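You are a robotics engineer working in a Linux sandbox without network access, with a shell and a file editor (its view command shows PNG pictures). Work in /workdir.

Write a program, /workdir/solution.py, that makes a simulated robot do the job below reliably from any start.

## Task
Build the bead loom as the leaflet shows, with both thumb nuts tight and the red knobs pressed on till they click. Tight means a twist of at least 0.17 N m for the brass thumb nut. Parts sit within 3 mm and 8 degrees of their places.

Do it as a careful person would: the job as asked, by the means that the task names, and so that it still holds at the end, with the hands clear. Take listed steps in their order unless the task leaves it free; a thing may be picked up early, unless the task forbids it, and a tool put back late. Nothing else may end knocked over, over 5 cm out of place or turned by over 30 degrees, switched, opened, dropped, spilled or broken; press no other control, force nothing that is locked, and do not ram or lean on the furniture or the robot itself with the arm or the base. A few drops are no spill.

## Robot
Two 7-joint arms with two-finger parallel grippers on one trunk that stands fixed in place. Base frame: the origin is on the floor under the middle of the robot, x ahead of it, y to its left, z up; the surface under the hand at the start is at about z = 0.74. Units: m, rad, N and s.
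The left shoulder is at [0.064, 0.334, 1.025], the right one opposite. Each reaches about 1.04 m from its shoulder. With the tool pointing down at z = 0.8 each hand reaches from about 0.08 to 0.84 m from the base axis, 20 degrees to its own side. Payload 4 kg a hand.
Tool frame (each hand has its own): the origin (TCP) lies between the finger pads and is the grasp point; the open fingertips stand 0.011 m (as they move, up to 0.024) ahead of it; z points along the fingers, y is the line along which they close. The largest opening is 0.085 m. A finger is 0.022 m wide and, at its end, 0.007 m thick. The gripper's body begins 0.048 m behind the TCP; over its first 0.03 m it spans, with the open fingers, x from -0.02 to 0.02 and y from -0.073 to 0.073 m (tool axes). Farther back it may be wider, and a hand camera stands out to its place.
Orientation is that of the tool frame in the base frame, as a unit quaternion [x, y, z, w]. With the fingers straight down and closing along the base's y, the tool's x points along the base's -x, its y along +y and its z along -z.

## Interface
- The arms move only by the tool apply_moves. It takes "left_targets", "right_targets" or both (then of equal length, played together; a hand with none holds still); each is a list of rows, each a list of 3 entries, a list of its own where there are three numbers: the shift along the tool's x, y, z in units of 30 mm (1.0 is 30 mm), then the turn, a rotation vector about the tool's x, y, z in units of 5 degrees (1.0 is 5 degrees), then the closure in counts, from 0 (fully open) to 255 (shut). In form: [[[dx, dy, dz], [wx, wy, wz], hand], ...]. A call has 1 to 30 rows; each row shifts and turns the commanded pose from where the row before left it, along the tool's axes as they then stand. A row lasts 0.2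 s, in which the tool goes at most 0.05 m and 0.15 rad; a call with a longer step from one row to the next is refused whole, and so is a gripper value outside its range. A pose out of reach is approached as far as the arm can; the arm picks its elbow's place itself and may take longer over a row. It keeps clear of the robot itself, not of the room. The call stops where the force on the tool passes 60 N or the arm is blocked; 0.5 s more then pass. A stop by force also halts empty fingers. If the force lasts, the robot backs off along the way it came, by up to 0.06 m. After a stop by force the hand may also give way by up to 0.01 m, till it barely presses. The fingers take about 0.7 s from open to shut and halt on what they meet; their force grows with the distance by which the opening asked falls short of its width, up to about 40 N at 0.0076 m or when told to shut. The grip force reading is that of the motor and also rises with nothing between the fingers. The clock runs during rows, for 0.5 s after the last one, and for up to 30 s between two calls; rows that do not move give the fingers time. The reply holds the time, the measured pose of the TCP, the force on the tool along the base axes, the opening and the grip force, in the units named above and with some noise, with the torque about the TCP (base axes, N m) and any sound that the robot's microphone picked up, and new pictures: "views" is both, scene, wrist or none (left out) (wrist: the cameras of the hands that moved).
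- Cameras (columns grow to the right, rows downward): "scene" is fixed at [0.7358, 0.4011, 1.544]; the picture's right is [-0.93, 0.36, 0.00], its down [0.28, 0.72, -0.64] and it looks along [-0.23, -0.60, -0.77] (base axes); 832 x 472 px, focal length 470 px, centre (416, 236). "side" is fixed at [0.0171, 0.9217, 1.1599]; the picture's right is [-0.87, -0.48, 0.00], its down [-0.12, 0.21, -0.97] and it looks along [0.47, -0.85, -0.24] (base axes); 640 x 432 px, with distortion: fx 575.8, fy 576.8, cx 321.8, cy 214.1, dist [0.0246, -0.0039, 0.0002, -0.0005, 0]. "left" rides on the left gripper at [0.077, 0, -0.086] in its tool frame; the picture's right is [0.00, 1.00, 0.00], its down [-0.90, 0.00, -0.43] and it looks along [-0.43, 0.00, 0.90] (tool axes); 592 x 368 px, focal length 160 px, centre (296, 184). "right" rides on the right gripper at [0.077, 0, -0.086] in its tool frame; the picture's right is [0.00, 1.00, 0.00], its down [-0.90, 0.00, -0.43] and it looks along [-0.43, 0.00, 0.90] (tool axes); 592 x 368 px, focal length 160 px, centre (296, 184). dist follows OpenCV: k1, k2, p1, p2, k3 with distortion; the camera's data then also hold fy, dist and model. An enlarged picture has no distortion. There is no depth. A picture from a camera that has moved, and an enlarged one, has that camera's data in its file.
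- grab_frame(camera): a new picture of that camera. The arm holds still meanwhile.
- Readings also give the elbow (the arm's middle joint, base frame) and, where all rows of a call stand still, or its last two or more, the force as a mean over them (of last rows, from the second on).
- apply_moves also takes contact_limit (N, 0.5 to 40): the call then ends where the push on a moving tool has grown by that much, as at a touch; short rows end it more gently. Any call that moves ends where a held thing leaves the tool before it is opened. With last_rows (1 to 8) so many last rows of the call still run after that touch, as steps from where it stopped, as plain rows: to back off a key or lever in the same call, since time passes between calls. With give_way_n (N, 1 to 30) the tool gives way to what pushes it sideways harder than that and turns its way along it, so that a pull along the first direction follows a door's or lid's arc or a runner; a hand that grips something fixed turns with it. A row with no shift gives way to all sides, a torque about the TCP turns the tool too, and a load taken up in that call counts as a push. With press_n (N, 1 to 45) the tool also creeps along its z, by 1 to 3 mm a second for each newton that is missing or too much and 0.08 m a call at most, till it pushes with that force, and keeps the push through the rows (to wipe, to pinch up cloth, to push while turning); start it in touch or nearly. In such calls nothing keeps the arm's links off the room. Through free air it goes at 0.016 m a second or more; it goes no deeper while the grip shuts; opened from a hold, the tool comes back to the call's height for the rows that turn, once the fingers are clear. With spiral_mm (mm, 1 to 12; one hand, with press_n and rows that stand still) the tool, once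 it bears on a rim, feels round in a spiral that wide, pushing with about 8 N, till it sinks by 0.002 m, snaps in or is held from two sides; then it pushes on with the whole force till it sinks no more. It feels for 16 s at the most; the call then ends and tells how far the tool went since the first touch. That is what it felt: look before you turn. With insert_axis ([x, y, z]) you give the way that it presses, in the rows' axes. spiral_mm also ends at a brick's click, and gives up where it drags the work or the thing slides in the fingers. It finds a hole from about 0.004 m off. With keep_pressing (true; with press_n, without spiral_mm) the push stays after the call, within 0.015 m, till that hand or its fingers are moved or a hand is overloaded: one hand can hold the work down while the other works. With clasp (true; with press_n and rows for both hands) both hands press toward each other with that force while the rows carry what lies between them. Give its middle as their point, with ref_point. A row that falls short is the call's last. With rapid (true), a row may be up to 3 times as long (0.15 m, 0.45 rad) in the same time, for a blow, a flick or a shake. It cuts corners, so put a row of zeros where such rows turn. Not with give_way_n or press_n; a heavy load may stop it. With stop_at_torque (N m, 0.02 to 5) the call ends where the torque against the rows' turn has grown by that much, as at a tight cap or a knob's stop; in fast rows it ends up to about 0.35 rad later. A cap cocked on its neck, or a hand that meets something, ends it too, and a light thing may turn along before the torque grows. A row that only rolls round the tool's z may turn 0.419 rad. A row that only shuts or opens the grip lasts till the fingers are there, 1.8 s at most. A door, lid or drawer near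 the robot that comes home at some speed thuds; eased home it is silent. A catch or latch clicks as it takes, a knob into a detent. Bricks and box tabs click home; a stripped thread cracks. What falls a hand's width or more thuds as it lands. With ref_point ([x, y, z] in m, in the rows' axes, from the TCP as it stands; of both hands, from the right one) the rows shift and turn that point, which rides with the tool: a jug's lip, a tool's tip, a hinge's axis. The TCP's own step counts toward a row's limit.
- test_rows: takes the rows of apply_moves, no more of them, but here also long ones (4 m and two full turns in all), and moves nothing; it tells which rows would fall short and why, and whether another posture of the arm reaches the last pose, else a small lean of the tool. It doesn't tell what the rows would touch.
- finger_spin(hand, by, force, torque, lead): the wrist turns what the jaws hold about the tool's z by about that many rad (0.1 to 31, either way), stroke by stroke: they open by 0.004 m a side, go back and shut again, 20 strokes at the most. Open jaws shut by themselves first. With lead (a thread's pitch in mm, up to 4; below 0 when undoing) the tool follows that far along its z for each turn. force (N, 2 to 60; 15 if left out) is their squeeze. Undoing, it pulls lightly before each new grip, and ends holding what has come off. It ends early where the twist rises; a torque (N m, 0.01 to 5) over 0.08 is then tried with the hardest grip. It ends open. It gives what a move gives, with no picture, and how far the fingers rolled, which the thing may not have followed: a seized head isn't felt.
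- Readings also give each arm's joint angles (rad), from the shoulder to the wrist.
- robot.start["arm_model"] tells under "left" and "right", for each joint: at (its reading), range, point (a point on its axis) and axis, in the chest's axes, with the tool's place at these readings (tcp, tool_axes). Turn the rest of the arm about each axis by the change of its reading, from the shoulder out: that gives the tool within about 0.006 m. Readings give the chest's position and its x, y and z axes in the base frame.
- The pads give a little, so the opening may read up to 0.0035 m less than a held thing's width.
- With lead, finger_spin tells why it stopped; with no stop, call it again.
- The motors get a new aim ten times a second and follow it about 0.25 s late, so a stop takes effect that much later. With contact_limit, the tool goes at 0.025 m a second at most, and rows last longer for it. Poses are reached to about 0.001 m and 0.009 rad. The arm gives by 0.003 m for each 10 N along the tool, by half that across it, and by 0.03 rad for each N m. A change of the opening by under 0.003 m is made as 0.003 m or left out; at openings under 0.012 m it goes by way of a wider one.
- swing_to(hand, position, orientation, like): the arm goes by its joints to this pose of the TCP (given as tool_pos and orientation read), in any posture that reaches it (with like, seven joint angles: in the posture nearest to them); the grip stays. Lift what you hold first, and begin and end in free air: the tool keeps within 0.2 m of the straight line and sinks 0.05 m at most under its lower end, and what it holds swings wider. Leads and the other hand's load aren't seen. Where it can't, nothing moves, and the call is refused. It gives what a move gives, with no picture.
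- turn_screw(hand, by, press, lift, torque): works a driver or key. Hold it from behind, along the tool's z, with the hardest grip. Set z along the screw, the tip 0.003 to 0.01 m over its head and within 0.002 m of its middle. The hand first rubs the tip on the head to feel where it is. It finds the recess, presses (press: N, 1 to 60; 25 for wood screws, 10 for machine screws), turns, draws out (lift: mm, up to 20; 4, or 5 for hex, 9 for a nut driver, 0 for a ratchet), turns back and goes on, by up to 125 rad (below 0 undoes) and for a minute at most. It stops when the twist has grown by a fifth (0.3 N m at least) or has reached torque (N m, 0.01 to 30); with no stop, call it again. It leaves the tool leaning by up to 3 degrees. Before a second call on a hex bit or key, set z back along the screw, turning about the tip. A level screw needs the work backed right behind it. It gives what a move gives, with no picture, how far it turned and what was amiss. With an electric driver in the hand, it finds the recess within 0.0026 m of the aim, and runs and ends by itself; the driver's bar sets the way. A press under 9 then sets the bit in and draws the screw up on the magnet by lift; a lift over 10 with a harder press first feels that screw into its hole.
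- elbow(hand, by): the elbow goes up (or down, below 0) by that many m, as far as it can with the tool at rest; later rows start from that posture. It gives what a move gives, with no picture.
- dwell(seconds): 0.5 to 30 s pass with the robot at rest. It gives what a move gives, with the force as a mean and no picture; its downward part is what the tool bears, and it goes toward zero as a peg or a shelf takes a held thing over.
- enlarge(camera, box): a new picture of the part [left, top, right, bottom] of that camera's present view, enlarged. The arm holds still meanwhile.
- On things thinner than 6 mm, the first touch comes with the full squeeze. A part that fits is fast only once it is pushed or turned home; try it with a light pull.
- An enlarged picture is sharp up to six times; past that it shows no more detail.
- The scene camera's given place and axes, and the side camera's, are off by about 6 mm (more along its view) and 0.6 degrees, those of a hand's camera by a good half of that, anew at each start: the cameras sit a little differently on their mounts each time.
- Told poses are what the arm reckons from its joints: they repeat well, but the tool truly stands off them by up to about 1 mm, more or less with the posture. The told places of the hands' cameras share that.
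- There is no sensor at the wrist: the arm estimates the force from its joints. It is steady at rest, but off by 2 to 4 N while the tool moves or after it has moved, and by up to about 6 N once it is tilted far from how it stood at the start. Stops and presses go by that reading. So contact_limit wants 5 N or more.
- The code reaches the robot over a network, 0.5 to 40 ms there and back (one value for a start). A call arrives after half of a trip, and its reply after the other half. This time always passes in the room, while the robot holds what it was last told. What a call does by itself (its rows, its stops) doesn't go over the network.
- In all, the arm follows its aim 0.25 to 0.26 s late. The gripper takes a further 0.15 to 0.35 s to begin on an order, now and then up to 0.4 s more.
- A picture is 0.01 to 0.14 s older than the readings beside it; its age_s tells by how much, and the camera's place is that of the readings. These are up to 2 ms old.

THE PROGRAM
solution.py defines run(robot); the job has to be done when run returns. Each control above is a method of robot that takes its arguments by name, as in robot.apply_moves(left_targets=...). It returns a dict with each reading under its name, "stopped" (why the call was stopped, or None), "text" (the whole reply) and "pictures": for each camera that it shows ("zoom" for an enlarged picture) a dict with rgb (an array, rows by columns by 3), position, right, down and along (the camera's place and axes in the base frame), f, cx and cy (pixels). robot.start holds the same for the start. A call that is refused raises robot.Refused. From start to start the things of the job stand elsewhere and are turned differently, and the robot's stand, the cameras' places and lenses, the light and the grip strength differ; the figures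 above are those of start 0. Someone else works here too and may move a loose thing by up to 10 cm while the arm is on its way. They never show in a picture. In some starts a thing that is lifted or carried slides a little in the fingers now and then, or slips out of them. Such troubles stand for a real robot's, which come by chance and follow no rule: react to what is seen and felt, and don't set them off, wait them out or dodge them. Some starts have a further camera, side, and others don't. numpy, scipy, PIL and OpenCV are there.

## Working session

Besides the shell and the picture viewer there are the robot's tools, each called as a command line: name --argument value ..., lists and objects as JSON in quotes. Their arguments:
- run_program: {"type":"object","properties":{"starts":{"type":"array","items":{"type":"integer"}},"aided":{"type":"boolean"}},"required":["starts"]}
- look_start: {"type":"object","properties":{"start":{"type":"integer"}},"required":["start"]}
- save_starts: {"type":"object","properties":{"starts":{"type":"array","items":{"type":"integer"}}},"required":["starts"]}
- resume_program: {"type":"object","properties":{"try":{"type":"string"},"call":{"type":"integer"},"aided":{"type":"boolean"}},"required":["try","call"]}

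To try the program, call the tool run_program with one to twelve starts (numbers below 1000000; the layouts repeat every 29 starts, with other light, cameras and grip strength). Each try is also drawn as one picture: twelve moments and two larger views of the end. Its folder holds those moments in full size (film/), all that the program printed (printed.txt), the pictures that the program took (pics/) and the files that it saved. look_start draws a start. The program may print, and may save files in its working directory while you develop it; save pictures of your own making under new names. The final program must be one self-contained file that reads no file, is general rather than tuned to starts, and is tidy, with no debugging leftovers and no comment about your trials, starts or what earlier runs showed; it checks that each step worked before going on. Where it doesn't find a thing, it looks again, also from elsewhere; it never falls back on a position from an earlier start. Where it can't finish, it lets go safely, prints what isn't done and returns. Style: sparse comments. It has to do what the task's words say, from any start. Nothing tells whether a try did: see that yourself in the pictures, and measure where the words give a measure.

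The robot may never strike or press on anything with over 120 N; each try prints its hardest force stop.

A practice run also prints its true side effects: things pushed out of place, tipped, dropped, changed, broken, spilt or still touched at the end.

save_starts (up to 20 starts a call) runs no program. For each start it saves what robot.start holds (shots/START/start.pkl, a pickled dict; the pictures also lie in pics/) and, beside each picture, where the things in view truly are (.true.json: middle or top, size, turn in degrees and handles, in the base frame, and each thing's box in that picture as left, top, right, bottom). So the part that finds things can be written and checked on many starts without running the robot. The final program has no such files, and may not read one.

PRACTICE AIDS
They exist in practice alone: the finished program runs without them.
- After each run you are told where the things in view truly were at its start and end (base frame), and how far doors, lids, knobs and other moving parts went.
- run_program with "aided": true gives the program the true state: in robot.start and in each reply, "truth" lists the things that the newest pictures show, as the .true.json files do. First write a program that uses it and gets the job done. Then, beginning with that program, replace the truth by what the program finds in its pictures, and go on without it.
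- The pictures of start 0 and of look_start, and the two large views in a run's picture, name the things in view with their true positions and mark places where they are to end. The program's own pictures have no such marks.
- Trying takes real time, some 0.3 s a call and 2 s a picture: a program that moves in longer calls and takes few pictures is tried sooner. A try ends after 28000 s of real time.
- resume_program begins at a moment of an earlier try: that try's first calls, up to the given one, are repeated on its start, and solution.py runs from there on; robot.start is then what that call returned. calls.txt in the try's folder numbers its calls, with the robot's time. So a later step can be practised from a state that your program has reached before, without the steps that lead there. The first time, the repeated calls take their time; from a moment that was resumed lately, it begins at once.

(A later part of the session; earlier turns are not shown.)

```bash
cd /workdir && cat src/i_build*
```

```text
# ---------------------------------------------------------------- putting together

TWIST = 0.17
PITCH = 1 * MM
TRIES = 9
SHIFTS = (0.0, 0.03, -0.03)


class Builder(Hands):
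    def measure_held(self):
        """Finds how the part sits in the fingers, where it may have slid down or turned."""
        arm, thing = self.right, self.right.load
        pose, most = arm.pose @ thing.in_hand, min((thing.height - thing.grip) / MM - 2, 30)
        pads = frame(carry(arm.pose, UP * 0.014), attitude(tilt_and_heading(arm.pose)[1]))
        shots = [arm.look([thing.corners(pose), thing.corners(pose) - UP * most * MM / 2], 0.012)]
        steps = [sweep(span(1.2, 0.3), span(1.5, 0.3)), sweep(y=span(1.5, 0.3), z=np.arange(2.5, most, 0.5))]
        pose = search(thing.body, pose, shots, np.concatenate(steps), about=pads)
        pose, share, _ = fit(thing.body, pose, shots, (1, 1, 0.15, 3, 1, 10), about=pads)
        if share < 0.6:
            turned = search(thing.body, pose, shots, sweep(span(8, 0.8), z=span(8, 1), pitch=span(200, 20)), about=pads)
            turned, better, _ = fit(thing.body, turned, shots, (3, 1, 3, 3, 30, 10), about=pads)
            pose = turned if better > share + 0.15 else pose
        thing.in_hand = inv(arm.pose) @ pose

    def measure_loom(self, x):
        """Finds the loom again, from the stretch of its upper board round x."""
        arm, board = self.right, self.top_side()
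        x = np.clip(x, -0.08, 0.08)
        stretches = [(x - 0.055, x + 0.055)] if abs(x) > 0.05 else [(-0.13, -0.03), (0.03, 0.13)]
        shots = [arm.look(carry(board.pose, list(itertools.product(xs, (-0.028, 0.028), (0.012,)))), 0.01)
                 for xs in stretches]
        for shot in shots if self.loom_held else ():
            shot.clear &= shot.past_fingers(self.left, 3 * MM)
        screens, about = self.screens(board), board.pose @ frame((x, 0, 0))
        pose = search(board.body, board.pose, shots, sweep(span(6, 0.75), span(6, 0.75), yaw=span(50, 10)), screens, about)
        pose, share, _ = fit(board.body, pose, shots, (5, 5, 0.15, 0.2, 0.2, 30), screens, about)
        if share < 0.42:
            raise Lost(board)
        self.note(board, pose)
        return shots

    def sight(self, kind, place):
        """The place in the base frame, from a close look at the hole, bolt or axle that the part has to meet."""
        arm, mouth, pose = self.right, MOUTHS[kind], self.loom.pose @ frame((*place[:2, 3], 0))
        top = SEATS[kind][1] * MM
        spots = [(end * ROLLER[0] * MM, 0, top - 0.03) for end in ENDS] if kind == "plain" else [(0, 0, top)]
        shots = [arm.look(carry(pose, spot), 0.035) for spot in spots]
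        screens = [(arm.load.body, arm.pose @ arm.load.in_hand)]
        seen = search(mouth, pose, shots, sweep(span(2, 0.25), span(2, 0.25)), screens)
        seen, share, _ = fit(mouth, seen, shots, (1, 1, 0.01, 0.01, 0.01, 5), screens, reaches=(4, 2))
        return (seen if share > 0.5 else pose) @ inv(pose) @ self.loom.pose @ place

    def placing(self, place):
        """The held part's seat on the loom, turned so that the hand has the most room there."""
        arm, thing = self.right, self.right.load
        relief, points = self.relief(TABLE + place[2, 3]), hand_points(thing.width + 0.01)
        options = []
        for yaw in (0,) if thing.body.slabs else HEADINGS:
            T = self.loom.pose @ place @ flat(0, 0, 0, yaw) @ inv(thing.in_hand)
            if arm.reaches(T) and arm.reaches(shifted(T, UP * (SEATS[thing.kind][1] * MM + 0.01 - place[2, 3]))):
                options.append((0.02 / (relief.room(carry(T, points)) + 1e-4) + 0.1 * arm.twist(T) ** 2
                                + 0.2 * norm(turn_of(T[:3, :3] @ arm.pose[:3, :3].T)), yaw))
        if not options:
            raise Trouble(f"the {thing.name}'s place is out of reach")
        return place @ flat(0, 0, 0, min(options)[1])

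    def line_up(self, place):
        """Brings the held part's foot just over its place, and gives that place in the base frame."""
        arm, thing = self.right, self.right.load
        mouth = SEATS[thing.kind][1] * MM - place[2, 3]

        def hand(target, above):
            return shifted(target, UP * above) @ inv(thing.in_hand)

        high = OVER_ALL - TABLE - place[2, 3]
        over = hand(self.loom.pose @ place, high)
        asides = [end * 0.115 * over[:3, 1] for end in ENDS] if thing.body.slabs else [
            -(0.05 + 0.17 * min(0, over[2, 0])) * over[:3, 0]]
        self.travel(arm, min((shifted(over, aside * (1, 1, 0)) for aside in asides),
                             key=lambda T: abs(arm.stretch(T) - 0.45)))
        self.measure_held()
        self.measure_loom(place[0, 3])
        if not thing.body.slabs:
            back = -0.08 * max(0, over[2, 0] + 0.06) * unit(over[:3, 0] * (1, 1, 0))
            arm.go(shifted(hand(self.loom.pose @ place, high), back))
            arm.go(shifted(hand(self.loom.pose @ place, mouth + 0.035), back), 0.02, rest=2)
        target = self.sight(thing.kind, place)
        arm.go(hand(target, mouth + 0.025), 0.02, rest=2)
        self.measure_held()
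        tips = [(end * ROLLER[0] * MM, 0, 0) for end in ENDS] if thing.body.slabs else [(0, 0, 0)]
        arm.settle(hand(target, mouth + 0.004), carry(thing.in_hand, tips))
        return target

    def standoff(self, target):
        """How far the held part's underside is above its home, at its highest."""
        thing = self.right.load
        ends = [(end * ROLLER[0] * MM * len(thing.body.slabs), 0, 0) for end in ENDS]
        return carry(inv(target) @ self.right.pose @ thing.in_hand, ends)[:, 2].max()

    def slide_home(self, target):
        """Lowers the held part in short pushes, and feels round in a spiral wherever it catches."""
        arm, thing = self.right, self.right.load
        near, snags = SEATS[thing.kind][3] * MM, 0
        for _ in range(20):
            left = self.standoff(target)
            if 0.045 < left < 0.1 and arm.lift(0.01 - left, 0.005, contact_limit=15):
                continue
            arm.lift(-np.clip(left + 0.003, 0.003, 0.008), 1.2 * MM, rest=1)
            if arm.at[2] - arm.aim[2, 3] < 1.8 * MM and self.standoff(target) > -0.008:
                continue
            arm.unload()
            if self.standoff(target) < near or snags == 3:
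                break
            snags += 1
            arm.follow([], 3, press_n=10, spiral_mm=2 + snags, insert_axis=(-arm.aim[2, :3]).tolist())
            if left - self.standoff(target) < 0.002 and snags > 1:
                break
        if not -0.002 < self.standoff(target) < near:
            self.measure_held()
        return -0.007 < self.standoff(target) < near + MM

    def review(self):
        """Checks that no hole for a comb or roller shows dark and empty."""
        self.hover_across(self.loom.pose, 0.2, 0.077)
        self.right.jaws(OPEN)
        angles = np.linspace(0, 2 * np.pi, 16)
        ring = 0.013 * np.stack([np.cos(angles), np.sin(angles), 0 * angles], 1)
        for kind, (end, shot) in itertools.product(("comb", "roller"), zip(ENDS, self.measure_loom(0))):
            mouth = self.loom.pose @ seat(kind, end) @ frame(UP * 0.011)
            hole, wood = (shot.colours(shot.project(carry(mouth, P)))[:, 0] for P in (0.12 * ring, ring))
            if hole.mean() < 0.45 * np.median(wood):
                self.find(self.seated(kind, end))
                if not self.seated(kind, end):
                    raise Trouble(f"a {kind} has left its hole")
                self.seated(kind, end).done = True

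    def put_on(self, kind, end):
        arm = self.right
        if not arm.load:
            if kind == "plain":
                self.review()
            self.fetch(kind)
        thing, place = arm.load, self.placing(seat(kind, end))
        target = self.line_up(place)
        if not self.slide_home(target):
            arm.lift(SEATS[kind][1] * MM + 0.01 - place[2, 3] - self.standoff(target), 0.003)
            raise Trouble(f"the {thing.name} does not go home")
        thing.seat, thing.pose = place, self.loom.pose @ place
        self.let_go(arm)
        return thing

    def free_swing(self, nut):
        """The widest range of headings through which the hand can turn the nut."""
        arm, relief, points = self.right, self.relief(TABLE + nut.seat[2, 3] + 0.027), hand_points(nut.width + 0.01)
        headings = arm.bearing(nut.middle) + span(2.35, 0.094)
        free = [relief.room(carry(grasp_pose(nut, heading), points)) >= 0.01 for heading in headings]
        labels, count = ndimage.label(free)
        widest = max((headings[labels == label + 1] for label in range(count)), key=len, default=())
        if len(widest) < 12:
            raise Trouble("the hand has no room to turn the thumb nut")
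        return widest[0], widest[-1]

    def measure_nut(self, nut):
        """Finds the nut on its bolt, and gives its height over the plain side."""
        arm = self.right
        self.measure_loom(nut.seat[0, 3])
        home, shots = self.loom.pose @ nut.seat, [arm.look(nut.corners(), 0.015)]
        pose = search(nut.body, home, shots, sweep(span(1, 0.25), span(1, 0.25), np.arange(-1, 11, 0.3)))
        nut.pose, share, _ = fit(nut.body, pose, shots, (0.5, 0.5, 1, 0.1, 0.1, 0.1))
        if share < 0.3:
            raise Lost(nut)
        return nut.pose[2, 3] - home[2, 3]

    def grip_nut(self, nut):
        self.right.jaws(0)
        if abs(self.right.width - nut.width) > 0.004:
            raise Lost(nut)

    def run_down(self, nut, angle):
        arm = self.right
        self.grip_nut(nut)
        arm.lift(-0.003, 0.003)
        arm.spin(angle, 0.3)
        arm.unload()
        arm.jaws(nut.width + 0.01)

    def try_twist(self, nut, seated):
        """Turns the nut on a little, and gives the twist with which it resists. The torque reading wanders
        whenever the arm moves, so its zero is taken by opening the fingers."""
        arm = self.right
        self.grip_nut(nut)
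        if not seated:
            arm.spin(0.6, 0.05, stop_at_torque=0.17)
        arm.spin(0.09 if seated else 0.06, 0.05)
        loaded = arm.torque[2]
        arm.jaws(nut.width + 0.01)
        return loaded - arm.torque[2]

    def tighten(self, nut):
        """Runs the nut down in long strokes and tightens it in short ones, while the left hand holds the loom."""
        def tight():
            return max(twists) > TWIST + 0.105 or sorted(twists)[-3] > TWIST + 0.055

        def turned():
            return (first + 0.1 - yaw_of(arm.aim)) % (2 * np.pi) - 0.1

        nut.pose = shifted(self.loom.pose @ nut.seat, UP * 0.007)
        self.hold_loom(nut.middle)
        arm, twists, (last, first) = self.right, [0, 0, 0], self.free_swing(nut)
        grip = grasp_pose(nut, first)
        self.travel(arm, shifted(grip, UP * 0.025))
        arm.jaws(nut.width + 0.01)
        for _ in range(int(75 / (first - last))):
            gap = self.measure_nut(nut)
            if tight() and gap < 1.5 * MM:
                return self.release_loom()
            drift = grasp_pose(nut, first)[:3, 3] - grip[:3, 3]
            grip = shifted(grip, drift if norm(drift[:2]) > 2 * MM else UP * drift[2])
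            arm.go(shifted(grip, UP * MM), 0.006, rest=1)
            free = 2 * np.pi * (gap - 0.6 * MM) / PITCH
            if free > 1:
                self.run_down(nut, min(free, first - last))
            while free <= 1 and not tight() and turned() < min(first - last - 0.6, 2.5):
                twists.append(self.try_twist(nut, twists[-1] > 0.08))
            arm.lift(0.025, 0.01)
            arm.spin(-turned(), 0.41, rest=2)
        raise Trouble("the thumb nut does not get tight")

    def press_on(self, knob):
        """Presses the knob with the shut fingers till it clicks."""
        arm, clicks = self.right, self.right.clicks
        home = self.fingertips_on(carry(self.loom.pose @ knob.seat, UP * knob.height))
        self.travel(arm, shifted(home, UP * 0.04))
        arm.jaws(0)
        arm.go(shifted(home, UP * 0.007), 0.01, rest=1)
        arm.press(53, 0.012, until=lambda: arm.clicks > clicks)
        arm.go(shifted(home, UP * 0.04), 0.006)
        if arm.clicks == clicks:
            self.measure_loom(knob.seat[0, 3])
            raise Lost(knob)

    def step(self, kind, end):
        clicks = self.right.clicks
        thing = self.seated(kind, end) or self.put_on(kind, end)
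        if kind == "nut":
            self.tighten(thing)
        if kind == "knob" and self.right.clicks == clicks:
            self.press_on(thing)
        thing.done = True

    def take_in(self, trouble):
        """Marks what went astray."""
        arm = self.busy
        if isinstance(trouble, Slipped):
            thing = arm.load
            thing.lost, thing.pose = True, arm.pose @ thing.in_hand
            arm.load = thing.in_hand = None
        if isinstance(trouble, Lost):
            trouble.thing.lost = (trouble.thing.rack or trouble.thing).lost = True

    def get_clear(self, keep):
        """Frees and raises the hand at work. It puts back what it holds, unless that is the kind to keep."""
        arm = self.busy
        if not arm.load and arm.closure == 255 and arm.width > 0.005:
            arm.unload()
            arm.jaws(arm.width + 0.01)
        arm.lift(np.clip(OVER_ALL + 0.02 - arm.at[2], 0, 0.1), 0.01)
        if arm.cramped:
            self.park(arm)
        if self.loom_held:
            self.release_loom()
        if arm.load and (arm.load.kind != keep or arm is self.left):
            self.set_down(arm, arm.load.pose)

    def prepare(self):
        self.park(self.right)
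        for shift in SHIFTS:
            try:
                return self.take_stock(shift)
            except Trouble as error:
                trouble = error
        raise trouble

    def undone(self):
        return [step for step in STEPS if not (self.seated(*step) and self.seated(*step).done)]

    def assemble(self):
        failures, trouble = collections.Counter(), None
        while self.undone():
            step = self.undone()[0]
            if failures[step] == TRIES:
                raise Trouble(str(trouble))
            try:
                if trouble:
                    regrip = failures[step] % 3 == 2 and step[0] not in RACK_PLACES
                    self.get_clear(None if regrip else step[0])
                self.find_lost(step[0], SHIFTS[failures[step] // 2 % len(SHIFTS)])
                self.step(*step)
                trouble = None
            except (Trouble, self.robot.Refused) as error:
                trouble = error
                failures[step] += 1
                self.take_in(trouble)

    def finish(self):
        self.get_clear(None)
        self.park(self.busy)


def run(robot):
    builder = Builder(robot)
    try:
        builder.prepare()
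        builder.assemble()
    except (Trouble, robot.Refused) as trouble:
        print(f"Stopped: {trouble}. Not done:", ", ".join(NAMES.get(kind, kind) for kind, _ in builder.undone()))
    try:
        builder.finish()
    except (Trouble, robot.Refused) as trouble:
        print(f"The hand is not parked: {trouble}.")
```

```bash
cd /workdir && cat src/h_hands* src/f_parts*
```

```text
# ---------------------------------------------------------------- picking up and putting down

Grasp = collections.namedtuple("Grasp", "cost heading lean along play room")
# Taken with such a lean, a part can be tipped a quarter turn without the hand meeting the table.
RIGHTING = (0.85, 0.95)


def grasp_pose(thing, heading, lean=0.0, along=0.0):
    if thing.body.slabs or thing.lying:
        heading += wrap(2 * (yaw_of(thing.level_frame()) - heading)) / 2
    R, tip = attitude(heading, lean), fingertip(thing.width)
    if thing.lying:
        low = carry(thing.pose, UP * max(thing.grip, 0.011)) - UP * min(thing.width / 2 - 1.5 * MM, 0.009)
    elif thing.kind in RACK_PLACES:
        return frame(carry(thing.pose, UP * (thing.grip + 0.012)) - R[:, 2] * (tip - 0.012), R)
    else:
        low = thing.middle + along * thing.pose[:3, 0] + UP * (thing.grip - thing.height / 2)
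    offset = R @ (-np.clip(0.015 * lean, -0.009, 0.009), 0, tip)
    lowest = min((R @ (x, 0, tip))[2] for x in (-0.011, 0.011))
    return frame((*(low - offset)[:2], low[2] - lowest), R)


def squared(held):
    """A part's pose in the tool frame, once the pads have centred it."""
    return frame(held[:3, 3] * (1, 0, 1), swung(held[:3, :3], held[:3, 2] * (1, 0, 1)))


class Hands(Seeker):
    def grasps(self, arm, thing, leans, relief):
        """The grasps that are in reach and have room. The more room and the less lean, the lower the cost."""
        headings = HEADINGS
        if thing.body.slabs or thing.lying:
            headings = yaw_of(thing.level_frame()) + np.array([np.pi] if leans is RIGHTING else [np.pi, 0])
        alongs = span(0.03, 0.015) if thing.body.slabs else (0,)
        hands = {play: hand_points(thing.width + play) for play in (0.014, 0.007)[:1 + arm.calibrated]}
        for heading, lean, along in itertools.product(headings, leans, alongs):
            T = grasp_pose(thing, heading, lean, along)
            if arm.reaches(T) and arm.reaches(shifted(T, UP * 0.025)):
                strain = 5 * abs(lean) + 80 * abs(along) + 0.15 * arm.twist(T) ** 2 + 20 * abs(T[:, 1] @ thing.pose[:, 2])
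                for play, points in hands.items():
                    room = relief.room(carry(T, points))
                    if room:
                        yield Grasp(0.02 / room + 0.02 / play + strain, heading, lean, along, play, room)

    def useful_grasp(self, thing, relief):
        """The right hand's best grasp for taking the thing to the loom or for standing it up, or None."""
        arm, most = self.right, 0.75 if thing.kind in RACK_PLACES else 0.125 if thing.body.slabs else 0.375
        grasps = self.grasps(arm, thing, span(most, 0.125) if thing.upright else RIGHTING, relief)
        if thing.body.slabs:
            onto_loom = self.loom.pose @ seat(thing.kind, 0) @ frame(UP * 0.044) @ inv(thing.pose)
            grasps = [grasp for grasp in grasps if arm.reaches(onto_loom @ grasp_pose(thing, *grasp[1:4]))]
        return min(grasps, default=None)

    def any_grasps(self, thing):
        """(arm, grasp) for both hands. The map draws the scenery a little too wide, so at need it is trimmed."""
        for trim in range(3):
            relief = self.relief(thing.underside, thing, trim)
            options = [(arm, grasp) for arm in (self.right, self.left)
                       for grasp in self.grasps(arm, thing, np.arange(-0.7, 0.95, 0.1), relief)]
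            if options:
                break
        return options

    def pick(self, arm, thing, grasp):
        def pose(above=0.0):
            return shifted(grasp_pose(thing, *grasp[1:4]), UP * above)

        clear = thing.height - thing.grip + 0.012 if thing.upright else 0.04
        self.travel(arm, pose(max(clear + 0.02, OVER_ALL + 0.02 - pose()[2, 3])))
        if arm.calibrated:
            arm.jaws(OPEN)
            self.inspect(thing.rack or thing, 10)
        arm.jaws(thing.width + grasp.play)
        if arm.go(pose(clear), 0.02, rest=2, **({"contact_limit": 12} if grasp.room < 0.01 else {})):
            if arm.calibrated:
                self.inspect(thing, 3, 0.35)
            arm.follow(arm.line(pose(clear + 0.005), pose(), 0.004), contact_limit=10)
        short = arm.at[2] - pose()[2, 3] + 1.5 * MM if arm.stopped else 0
        if short > 4 * MM:
            raise Lost(thing)
        arm.settle(pose(short), np.zeros((1, 3)), 0.6 * MM)
        arm.jaws(0)
        if abs(arm.width - thing.width) > 0.004:
            arm.jaws(max(arm.width, thing.width) + grasp.play)
            raise Lost(thing)
        arm.load, thing.in_hand, thing.rack = thing, squared(inv(arm.pose) @ thing.pose), None
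        arm.lift(0.025, 0.005)

    def let_go(self, arm):
        thing = arm.load
        arm.load = thing.in_hand = None
        arm.unload()
        arm.jaws(thing.width + 0.01)
        arm.lift(max(thing.height - thing.grip + 0.02, 0.05), 0.012)

    def set_down(self, arm, pose):
        """Lowers the held thing till it, or a fingertip, touches down, and lets go."""
        thing = arm.load
        T = pose @ inv(thing.in_hand)
        self.travel(arm, shifted(T, UP * 0.025))
        sunk = self.level + MM - carry(T, hand_blocks(thing.width)[0])[:, 2].min()
        if not arm.go(shifted(T, UP * max(0, sunk)), 0.002, contact_limit=10):
            arm.lift(MM)
        thing.pose = pose
        self.let_go(arm)

    def free_spots(self, thing):
        """Places on the bare table in easy reach of the right hand, the roomy and near ones first."""
        room = ndimage.distance_transform_edt(self.heights(thing) == 0) * CELL
        away = norm(GRID_XY - self.right.shoulder[:2], axis=-1)
        cost = norm(GRID_XY - thing.middle[:2], axis=-1) - 8 * np.minimum(room, thing.length / 2 + 0.04)
        free = (self.bare & (room > thing.width / 2 + 0.012) & (away > 0.33) & (away < self.right.reach - 0.04))[::8, ::8]
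        return GRID_XY[::8, ::8][free][np.argsort(cost[::8, ::8][free])]

    def landings(self, arm, thing, grasp, tip):
        """(cost, pose) of ways to put the thing down, tipped by that angle, so that the right hand can use it."""
        held = squared(inv(grasp_pose(thing, *grasp[1:4])) @ thing.pose)
        relief = self.relief(TABLE, thing)
        points = np.concatenate([hand_points(thing.width + 0.014), filled(thing.corners(held), 0.008)])
        for spot in self.free_spots(thing):
            for swing in sorted(span(2.1, 0.35), key=abs):
                R = attitude(arm.bearing(spot) + swing, grasp.lean + tip) @ held[:3, :3]
                level = R[:, 2] * ((0, 0, 1) if abs(R[2, 2]) > 0.7 else (1, 1, 0))
                there = resting(thing.kind, np.append(spot, self.level), swung(R, level))
                T = there.pose @ inv(held)
                if arm.reaches(T) and arm.reaches(shifted(T, UP * 0.025)) and relief.room(carry(T, points)) >= 0.01:
                    onward = self.useful_grasp(there, relief)
                    if onward:
                        yield onward.cost + 0.02 / relief.room(carry(T, points)), there.pose
                        break

    def ferry(self, thing, options, tip=0.0):
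        """Moves an awkwardly placed part with one of these (arm, grasp)."""
        for arm, grasp in sorted(options, key=lambda o: o[1].cost + 1.5 * (o[0] is self.left))[:40:4]:
            places = list(itertools.islice(self.landings(arm, thing, grasp, tip), 6))
            if places:
                break
        else:
            return False
        if not arm.calibrated:
            before = thing.middle
            self.find(thing)
            if norm(thing.middle - before) > 0.015:
                return True
        self.pick(arm, thing, grasp)
        self.set_down(arm, min(places, key=lambda place: round(place[0], 1))[1])
        if not thing.upright:
            self.find(thing)
        return True

    def fingertips_on(self, point, leans=(0,)):
        """The pose with the most room in which the shut right fingers touch the point from above."""
        arm, points = self.right, hand_points(0)
        relief, options = self.relief(point[2]), []
        for heading, lean in itertools.product(HEADINGS, leans):
            T = frame(point, attitude(heading, lean)) @ frame((0.011 * np.sign(lean), 0, -fingertip(0)))
            room = relief.room(carry(T, points))
            if room and arm.reaches(T):
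                options.append((0.02 / room + 5 * abs(lean) + 0.15 * arm.twist(T) ** 2, T))
        if not options:
            raise Trouble("the fingertips have no room")
        return min(options, key=lambda o: o[0])[1]

    def drag(self, board):
        """Slides a board over the table with the fingertips, to the nearest place where it can be taken."""
        arm, taken, relief = self.right, self.heights(board) > 0, self.relief(TABLE, board)
        for length, angle in itertools.product(np.arange(0.025, 0.16, 0.015), (0, 0.5, -0.5, 1, -1, 1.57, -1.57, 3.14)):
            way = -length * attitude(arm.bearing(board.middle) + angle)[:, 0]
            stages = [Thing(board.kind, shifted(board.pose, t * way)) for t in (0.35, 0.7, 1)]
            if not any(taken[stage.footprint() < 0.002].any() for stage in stages) and all(
                    self.useful_grasp(stage, relief) for stage in stages[1:]):
                break
        else:
            return False
        T = self.fingertips_on(carry(board.pose, UP * board.height), np.arange(0, 0.7, 0.1))
        self.travel(arm, shifted(T, UP * 0.14))
        self.inspect(board, 10)
        arm.jaws(0)
        arm.go(shifted(T, UP * 0.006), 0.02)
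        if not arm.press(10, 0.012):
            raise Lost(board)
        arm.go(shifted(arm.aim, way), 0.004)
        arm.lift(0.04, 0.006)
        self.note(board, shifted(board.pose, way))
        self.find(board)
        return True

    def holds(self, spot):
        """(cost, pose) of the left hand's grips on the rollers' axles that leave the right hand room at the spot."""
        arm, points = self.left, hand_points(0.008)
        leftward = np.cross(UP, attitude(self.right.bearing(spot))[:, 0])
        for end in ENDS:
            axle = Thing("axle", self.loom.pose @ seat("disc", end))
            for grasp in self.grasps(arm, axle, span(1.05, 0.15), self.relief(TABLE, self.seated("roller", end))):
                T = grasp_pose(axle, *grasp[1:4])
                P = carry(T, points) - spot
                apart, aside = norm(P[P[:, 2] > 0.06, :2], axis=1).min(), (arm.shoulder + arm.to_wrist(T) - spot) @ leftward
                if apart > 0.085 and aside > 0.14 and arm.reaches(shifted(T, UP * 0.15)):
                    strain = (arm.wrist(T) - (0, 0.9, 0)) ** 2 @ (0.7, 4, 0.5)
                    yield strain - 150 * min(apart, 0.12) - 30 * min(aside, 0.25), T

    def hold_loom(self, spot):
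        arm = self.left
        _, T = min(self.holds(spot), key=lambda hold: hold[0], default=(0, None))
        if T is None:
            raise Trouble("the left hand cannot reach the loom")
        arm.closure = 150
        self.travel(arm, shifted(T, UP * 0.05))
        if not arm.go(T, 0.004, contact_limit=12):
            raise Lost(self.top_side())
        arm.jaws(0)
        if abs(arm.width - SIZES["axle"][0]) > 0.004:
            raise Lost(self.top_side())
        self.loom_held = True

    def release_loom(self):
        self.park(self.right)
        self.busy, self.loom_held = self.left, False
        self.left.jaws(0.03)
        self.left.lift(0.05, 0.012)

    def fetch(self, kind):
        """Takes a loose part of this kind into the right hand."""
        for _ in range(6):
            options = [(self.useful_grasp(t, self.relief(t.underside, t)), t) for t in self.loose(kind)]
            grasp, thing = min(options, key=lambda o: o[0].cost if o[0] else np.inf)
            if grasp and (thing.upright or kind in RACK_PLACES):
                return self.pick(self.right, thing, grasp)
            if grasp and self.ferry(thing, [(self.right, grasp)], -np.pi / 2):
                continue
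            if thing.body.slabs and self.drag(thing):
                continue
            if thing.rack or not self.ferry(thing, self.any_grasps(thing)):
                break
        raise Trouble(f"the {thing.name} cannot be picked up")


# ---------------------------------------------------------------- the kit

BOLT, COMB, ROLLER = (38, -12), (74, 14), (109, -5)
ENDS = (-1, 1)
SLAB = [(260, 56, 0, 12, "wood")]
PIN_HOLES = [(end * x, y, 4.25, 12, "wood") for end in ENDS for x, y in (COMB, ROLLER)]
BOLT_HOLES = [(end * BOLT[0], BOLT[1], 3.4, 12, "wood") for end in ENDS]
BOLTS = Body([(end * BOLT[0], BOLT[1], 2.9, 12, 120.7, "steel") for end in ENDS])
BODIES = {
    "bolted": Body(slabs=SLAB, holes=PIN_HOLES),
    "plain": Body(slabs=SLAB, holes=PIN_HOLES + BOLT_HOLES),
    "rack": Body(slabs=[(170, 46, 0, 20, "wood")]),
    "spacer": Body([(0, 0, 9, 0.7, 79.3, "wood")], holes=[(0, 0, 3.65, 79.3, "wood")]),
    "comb": Body([(0, 0, 4, 1.7, 11, "wood"), (0, 0, 6.3, 11.5, 89.5, "wood"), (0, 0, 7, 15, 86, "steel"),
                  (0, 0, 4, 90, 99.3, "wood")]),
    "roller": Body([(0, 0, 4, 1.7, 11, "wood"), (0, 0, 12, 12, 89, "wood"), (0, 0, 4, 90, 123.5, "wood")]),
    "nut": Body([(0, 0, 12.3, 0.7, 10.3, "brass")]),
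    "disc": Body([(0, 0, 15.7, 0.5, 8.5, "black")]),
    "knob": Body([(0, 0, 12.7, 1, 17.3, "red")]),
    "axle": Body([(0, 0, 4, 0, 20.5, "wood")]),
}
NAMES = {"bolted": "bolted side", "plain": "plain side", "nut": "thumb nut", "disc": "ratchet disc"}
# Width between the fingers, height, and how far above its foot the fingertips take it.
SIZES = {kind: np.array(size) * MM for kind, size in {
    "bolted": (56, 12, 1.5), "rack": (46, 20, 2), "plain": (56, 12, 1.5), "spacer": (18, 80, 55),
    "comb": (14, 101, 65), "roller": (24, 125, 65), "nut": (25, 11, 2), "disc": (32, 9, 1.5),
    "knob": (26, 20, 4), "axle": (8, 22, 4)}.items()}
# Where on the bolted side a part belongs; its foot's height where it first meets its place and when home;
# and how far above home it may come to rest before it is screwed or pressed on.
SEATS = {"spacer": (BOLT, 122, 12, 4), "comb": (COMB, 12, 1, 4), "roller": (ROLLER, 12, 1, 4),
         "plain": ((0, 0), 126, 92, 2), "nut": (BOLT, 122, 104, 10), "disc": (ROLLER, 126, 104, 2),
         "knob": (ROLLER, 126, 115, 5)}
# What a part has to meet, about the middle of its place.
MOUTHS = {"spacer": Body([(0, 0, 2.9, 100, 120.7, "steel")]), "comb": Body(holes=[(0, 0, 4.25, 12, "wood")]),
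          "plain": Body([(end * ROLLER[0], ROLLER[1], r, z0, z1, "wood") for end in ENDS
                         for r, z0, z1 in ((12, 13, 90), (4, 91, 124.5))]),
          "disc": Body([(0, 0, 4, 104, 124.5, "wood")], holes=[(0, 0, 2.4, 126, "wood")]),
          "knob": Body([(0, 0, 4, 113, 124.5, "wood")], holes=[(0, 0, 2.4, 126, "wood")])}
MOUTHS.update(roller=MOUTHS["comb"], nut=Body([(0, 0, 2.9, 104, 120.7, "steel")]))
RACK_PLACES = {"spacer": (0.058, 0, 0.02), "comb": (0, 0, 0.009), "roller": (-0.058, 0, 0.009)}
REVERSIBLE = ("spacer", "comb", "nut", "disc")
COLOURS = {"nut": "brass", "disc": "black", "knob": "red"}
STEPS = [(kind, end) for kind in SEATS for end in (ENDS if kind != "plain" else (0,))]


def seat(kind, end):
    (x, y), _, home, _ = SEATS[kind]
    return frame(np.array([end * x, y, home]) * MM)


def on_side(heading):
    return turn(UP * heading) @ turn((0, np.pi / 2, 0))


def resting(kind, point, R):
    """A part of this kind that rests on the point in the attitude R."""
    width, height, _ = SIZES[kind]
    middle = point + UP * (height * abs(R[2, 2]) + width * norm(R[:2, 2])) / 2
    return Thing(kind, frame(middle - R[:, 2] * height / 2, R))


def filled(corners, pitch):
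    """Points that fill the block with these eight corners."""
    corners = corners.reshape(2, 2, 2, 3)
    mixes = [np.linspace((1, 0), (0, 1), 2 + int(norm(np.diff(corners, axis=k), axis=-1).max() / pitch))
             for k in range(3)]
    return np.einsum("ai,bj,ck,ijkd->abcd", *mixes, corners).reshape(-1, 3)


class Thing:
    def __init__(self, kind, pose, rack=None):
        self.kind, self.pose, self.rack = kind, pose, rack
        self.name, self.body = NAMES.get(kind, kind), BODIES[kind]
        self.width, self.height, self.grip = SIZES[kind]
        self.seat = self.in_hand = None
        self.lost = self.done = False

    @property
    def middle(self):
        return carry(self.pose, UP * self.height / 2)

    @property
    def underside(self):
        return self.corners()[:, 2].min()

    @property
    def upright(self):
        return self.pose[2, 2] > 0.7

    @property
    def lying(self):
        return abs(self.pose[2, 2]) <= 0.7

    @property
    def length(self):
        """Its extent along the x of its level frame."""
        return self.body.slabs[0][0] if self.body.slabs else self.height if self.lying else self.width

    def level_frame(self):
        return flat(*self.middle, np.arctan2(self.pose[1, 2], self.pose[0, 2]) if self.lying else yaw_of(self.pose))

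    def reversed(self):
        return Thing(self.kind, self.pose @ frame(UP * self.height, turn((np.pi, 0, 0))))

    def corners(self, pose=None):
        length = self.body.slabs[0][0] if self.body.slabs else self.width
        box = itertools.product((-length / 2, length / 2), (-self.width / 2, self.width / 2), (0, self.height))
        return carry(self.pose if pose is None else pose, list(box))

    def footprint(self, xy=GRID_XY):
        """The distance from the thing, seen from above."""
        if self.body.slabs or self.lying:
            return box_distance(xy, self.middle, yaw_of(self.level_frame()), self.length, self.width)
        return norm(xy - self.middle[:2], axis=-1) - self.width / 2

    def stamp(self, heights):
        def raise_to(mask, z):
            heights[mask] = np.maximum(heights[mask], z - TABLE)

        if self.body.slabs or self.lying:
            raise_to(self.footprint() < CELL / 2, self.corners()[:, 2].max())
        extra = {"bolted": BOLTS.cylinders, "rack": [(0.058, 0, 0.003, 0.02, 0.036, "")]}.get(self.kind, [])
        for x, y, r, z0, z1, _ in [] if self.lying else self.body.cylinders + extra:
            slant = np.sin(tilt_of(self.pose))
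            for z in np.linspace(z0, z1, 2 + int(slant * (z1 - z0) / r)):
                p = carry(self.pose, (x, y, z))
                raise_to(norm(GRID_XY - p[:2], axis=-1) < r + CELL / 2, p[2] + r * slant + MM)


def hand_points(width):
    return np.concatenate([filled(block, 0.005 if block[0, 2] > -0.05 else 0.012) for block in hand_blocks(width)])


class Relief:
    """Tells how much room the hand has beside what stands on the table."""
    GAPS = (0.0025, 0.005, 0.01, 0.015, 0.025)

    def __init__(self, heights):
        self.grown = [cv2.dilate(heights, cv2.getStructuringElement(
            cv2.MORPH_ELLIPSE, (2 * round(gap / CELL) + 1,) * 2)) for gap in self.GAPS]

    def room(self, P):
        at, room = cell(P), 0.0
        for gap, heights in zip(self.GAPS, self.grown):
            below = heights[at]
            if ((below > 0) & (P[:, 2] - TABLE < below + gap / 2)).any():
                break
            room = gap
        return room
```

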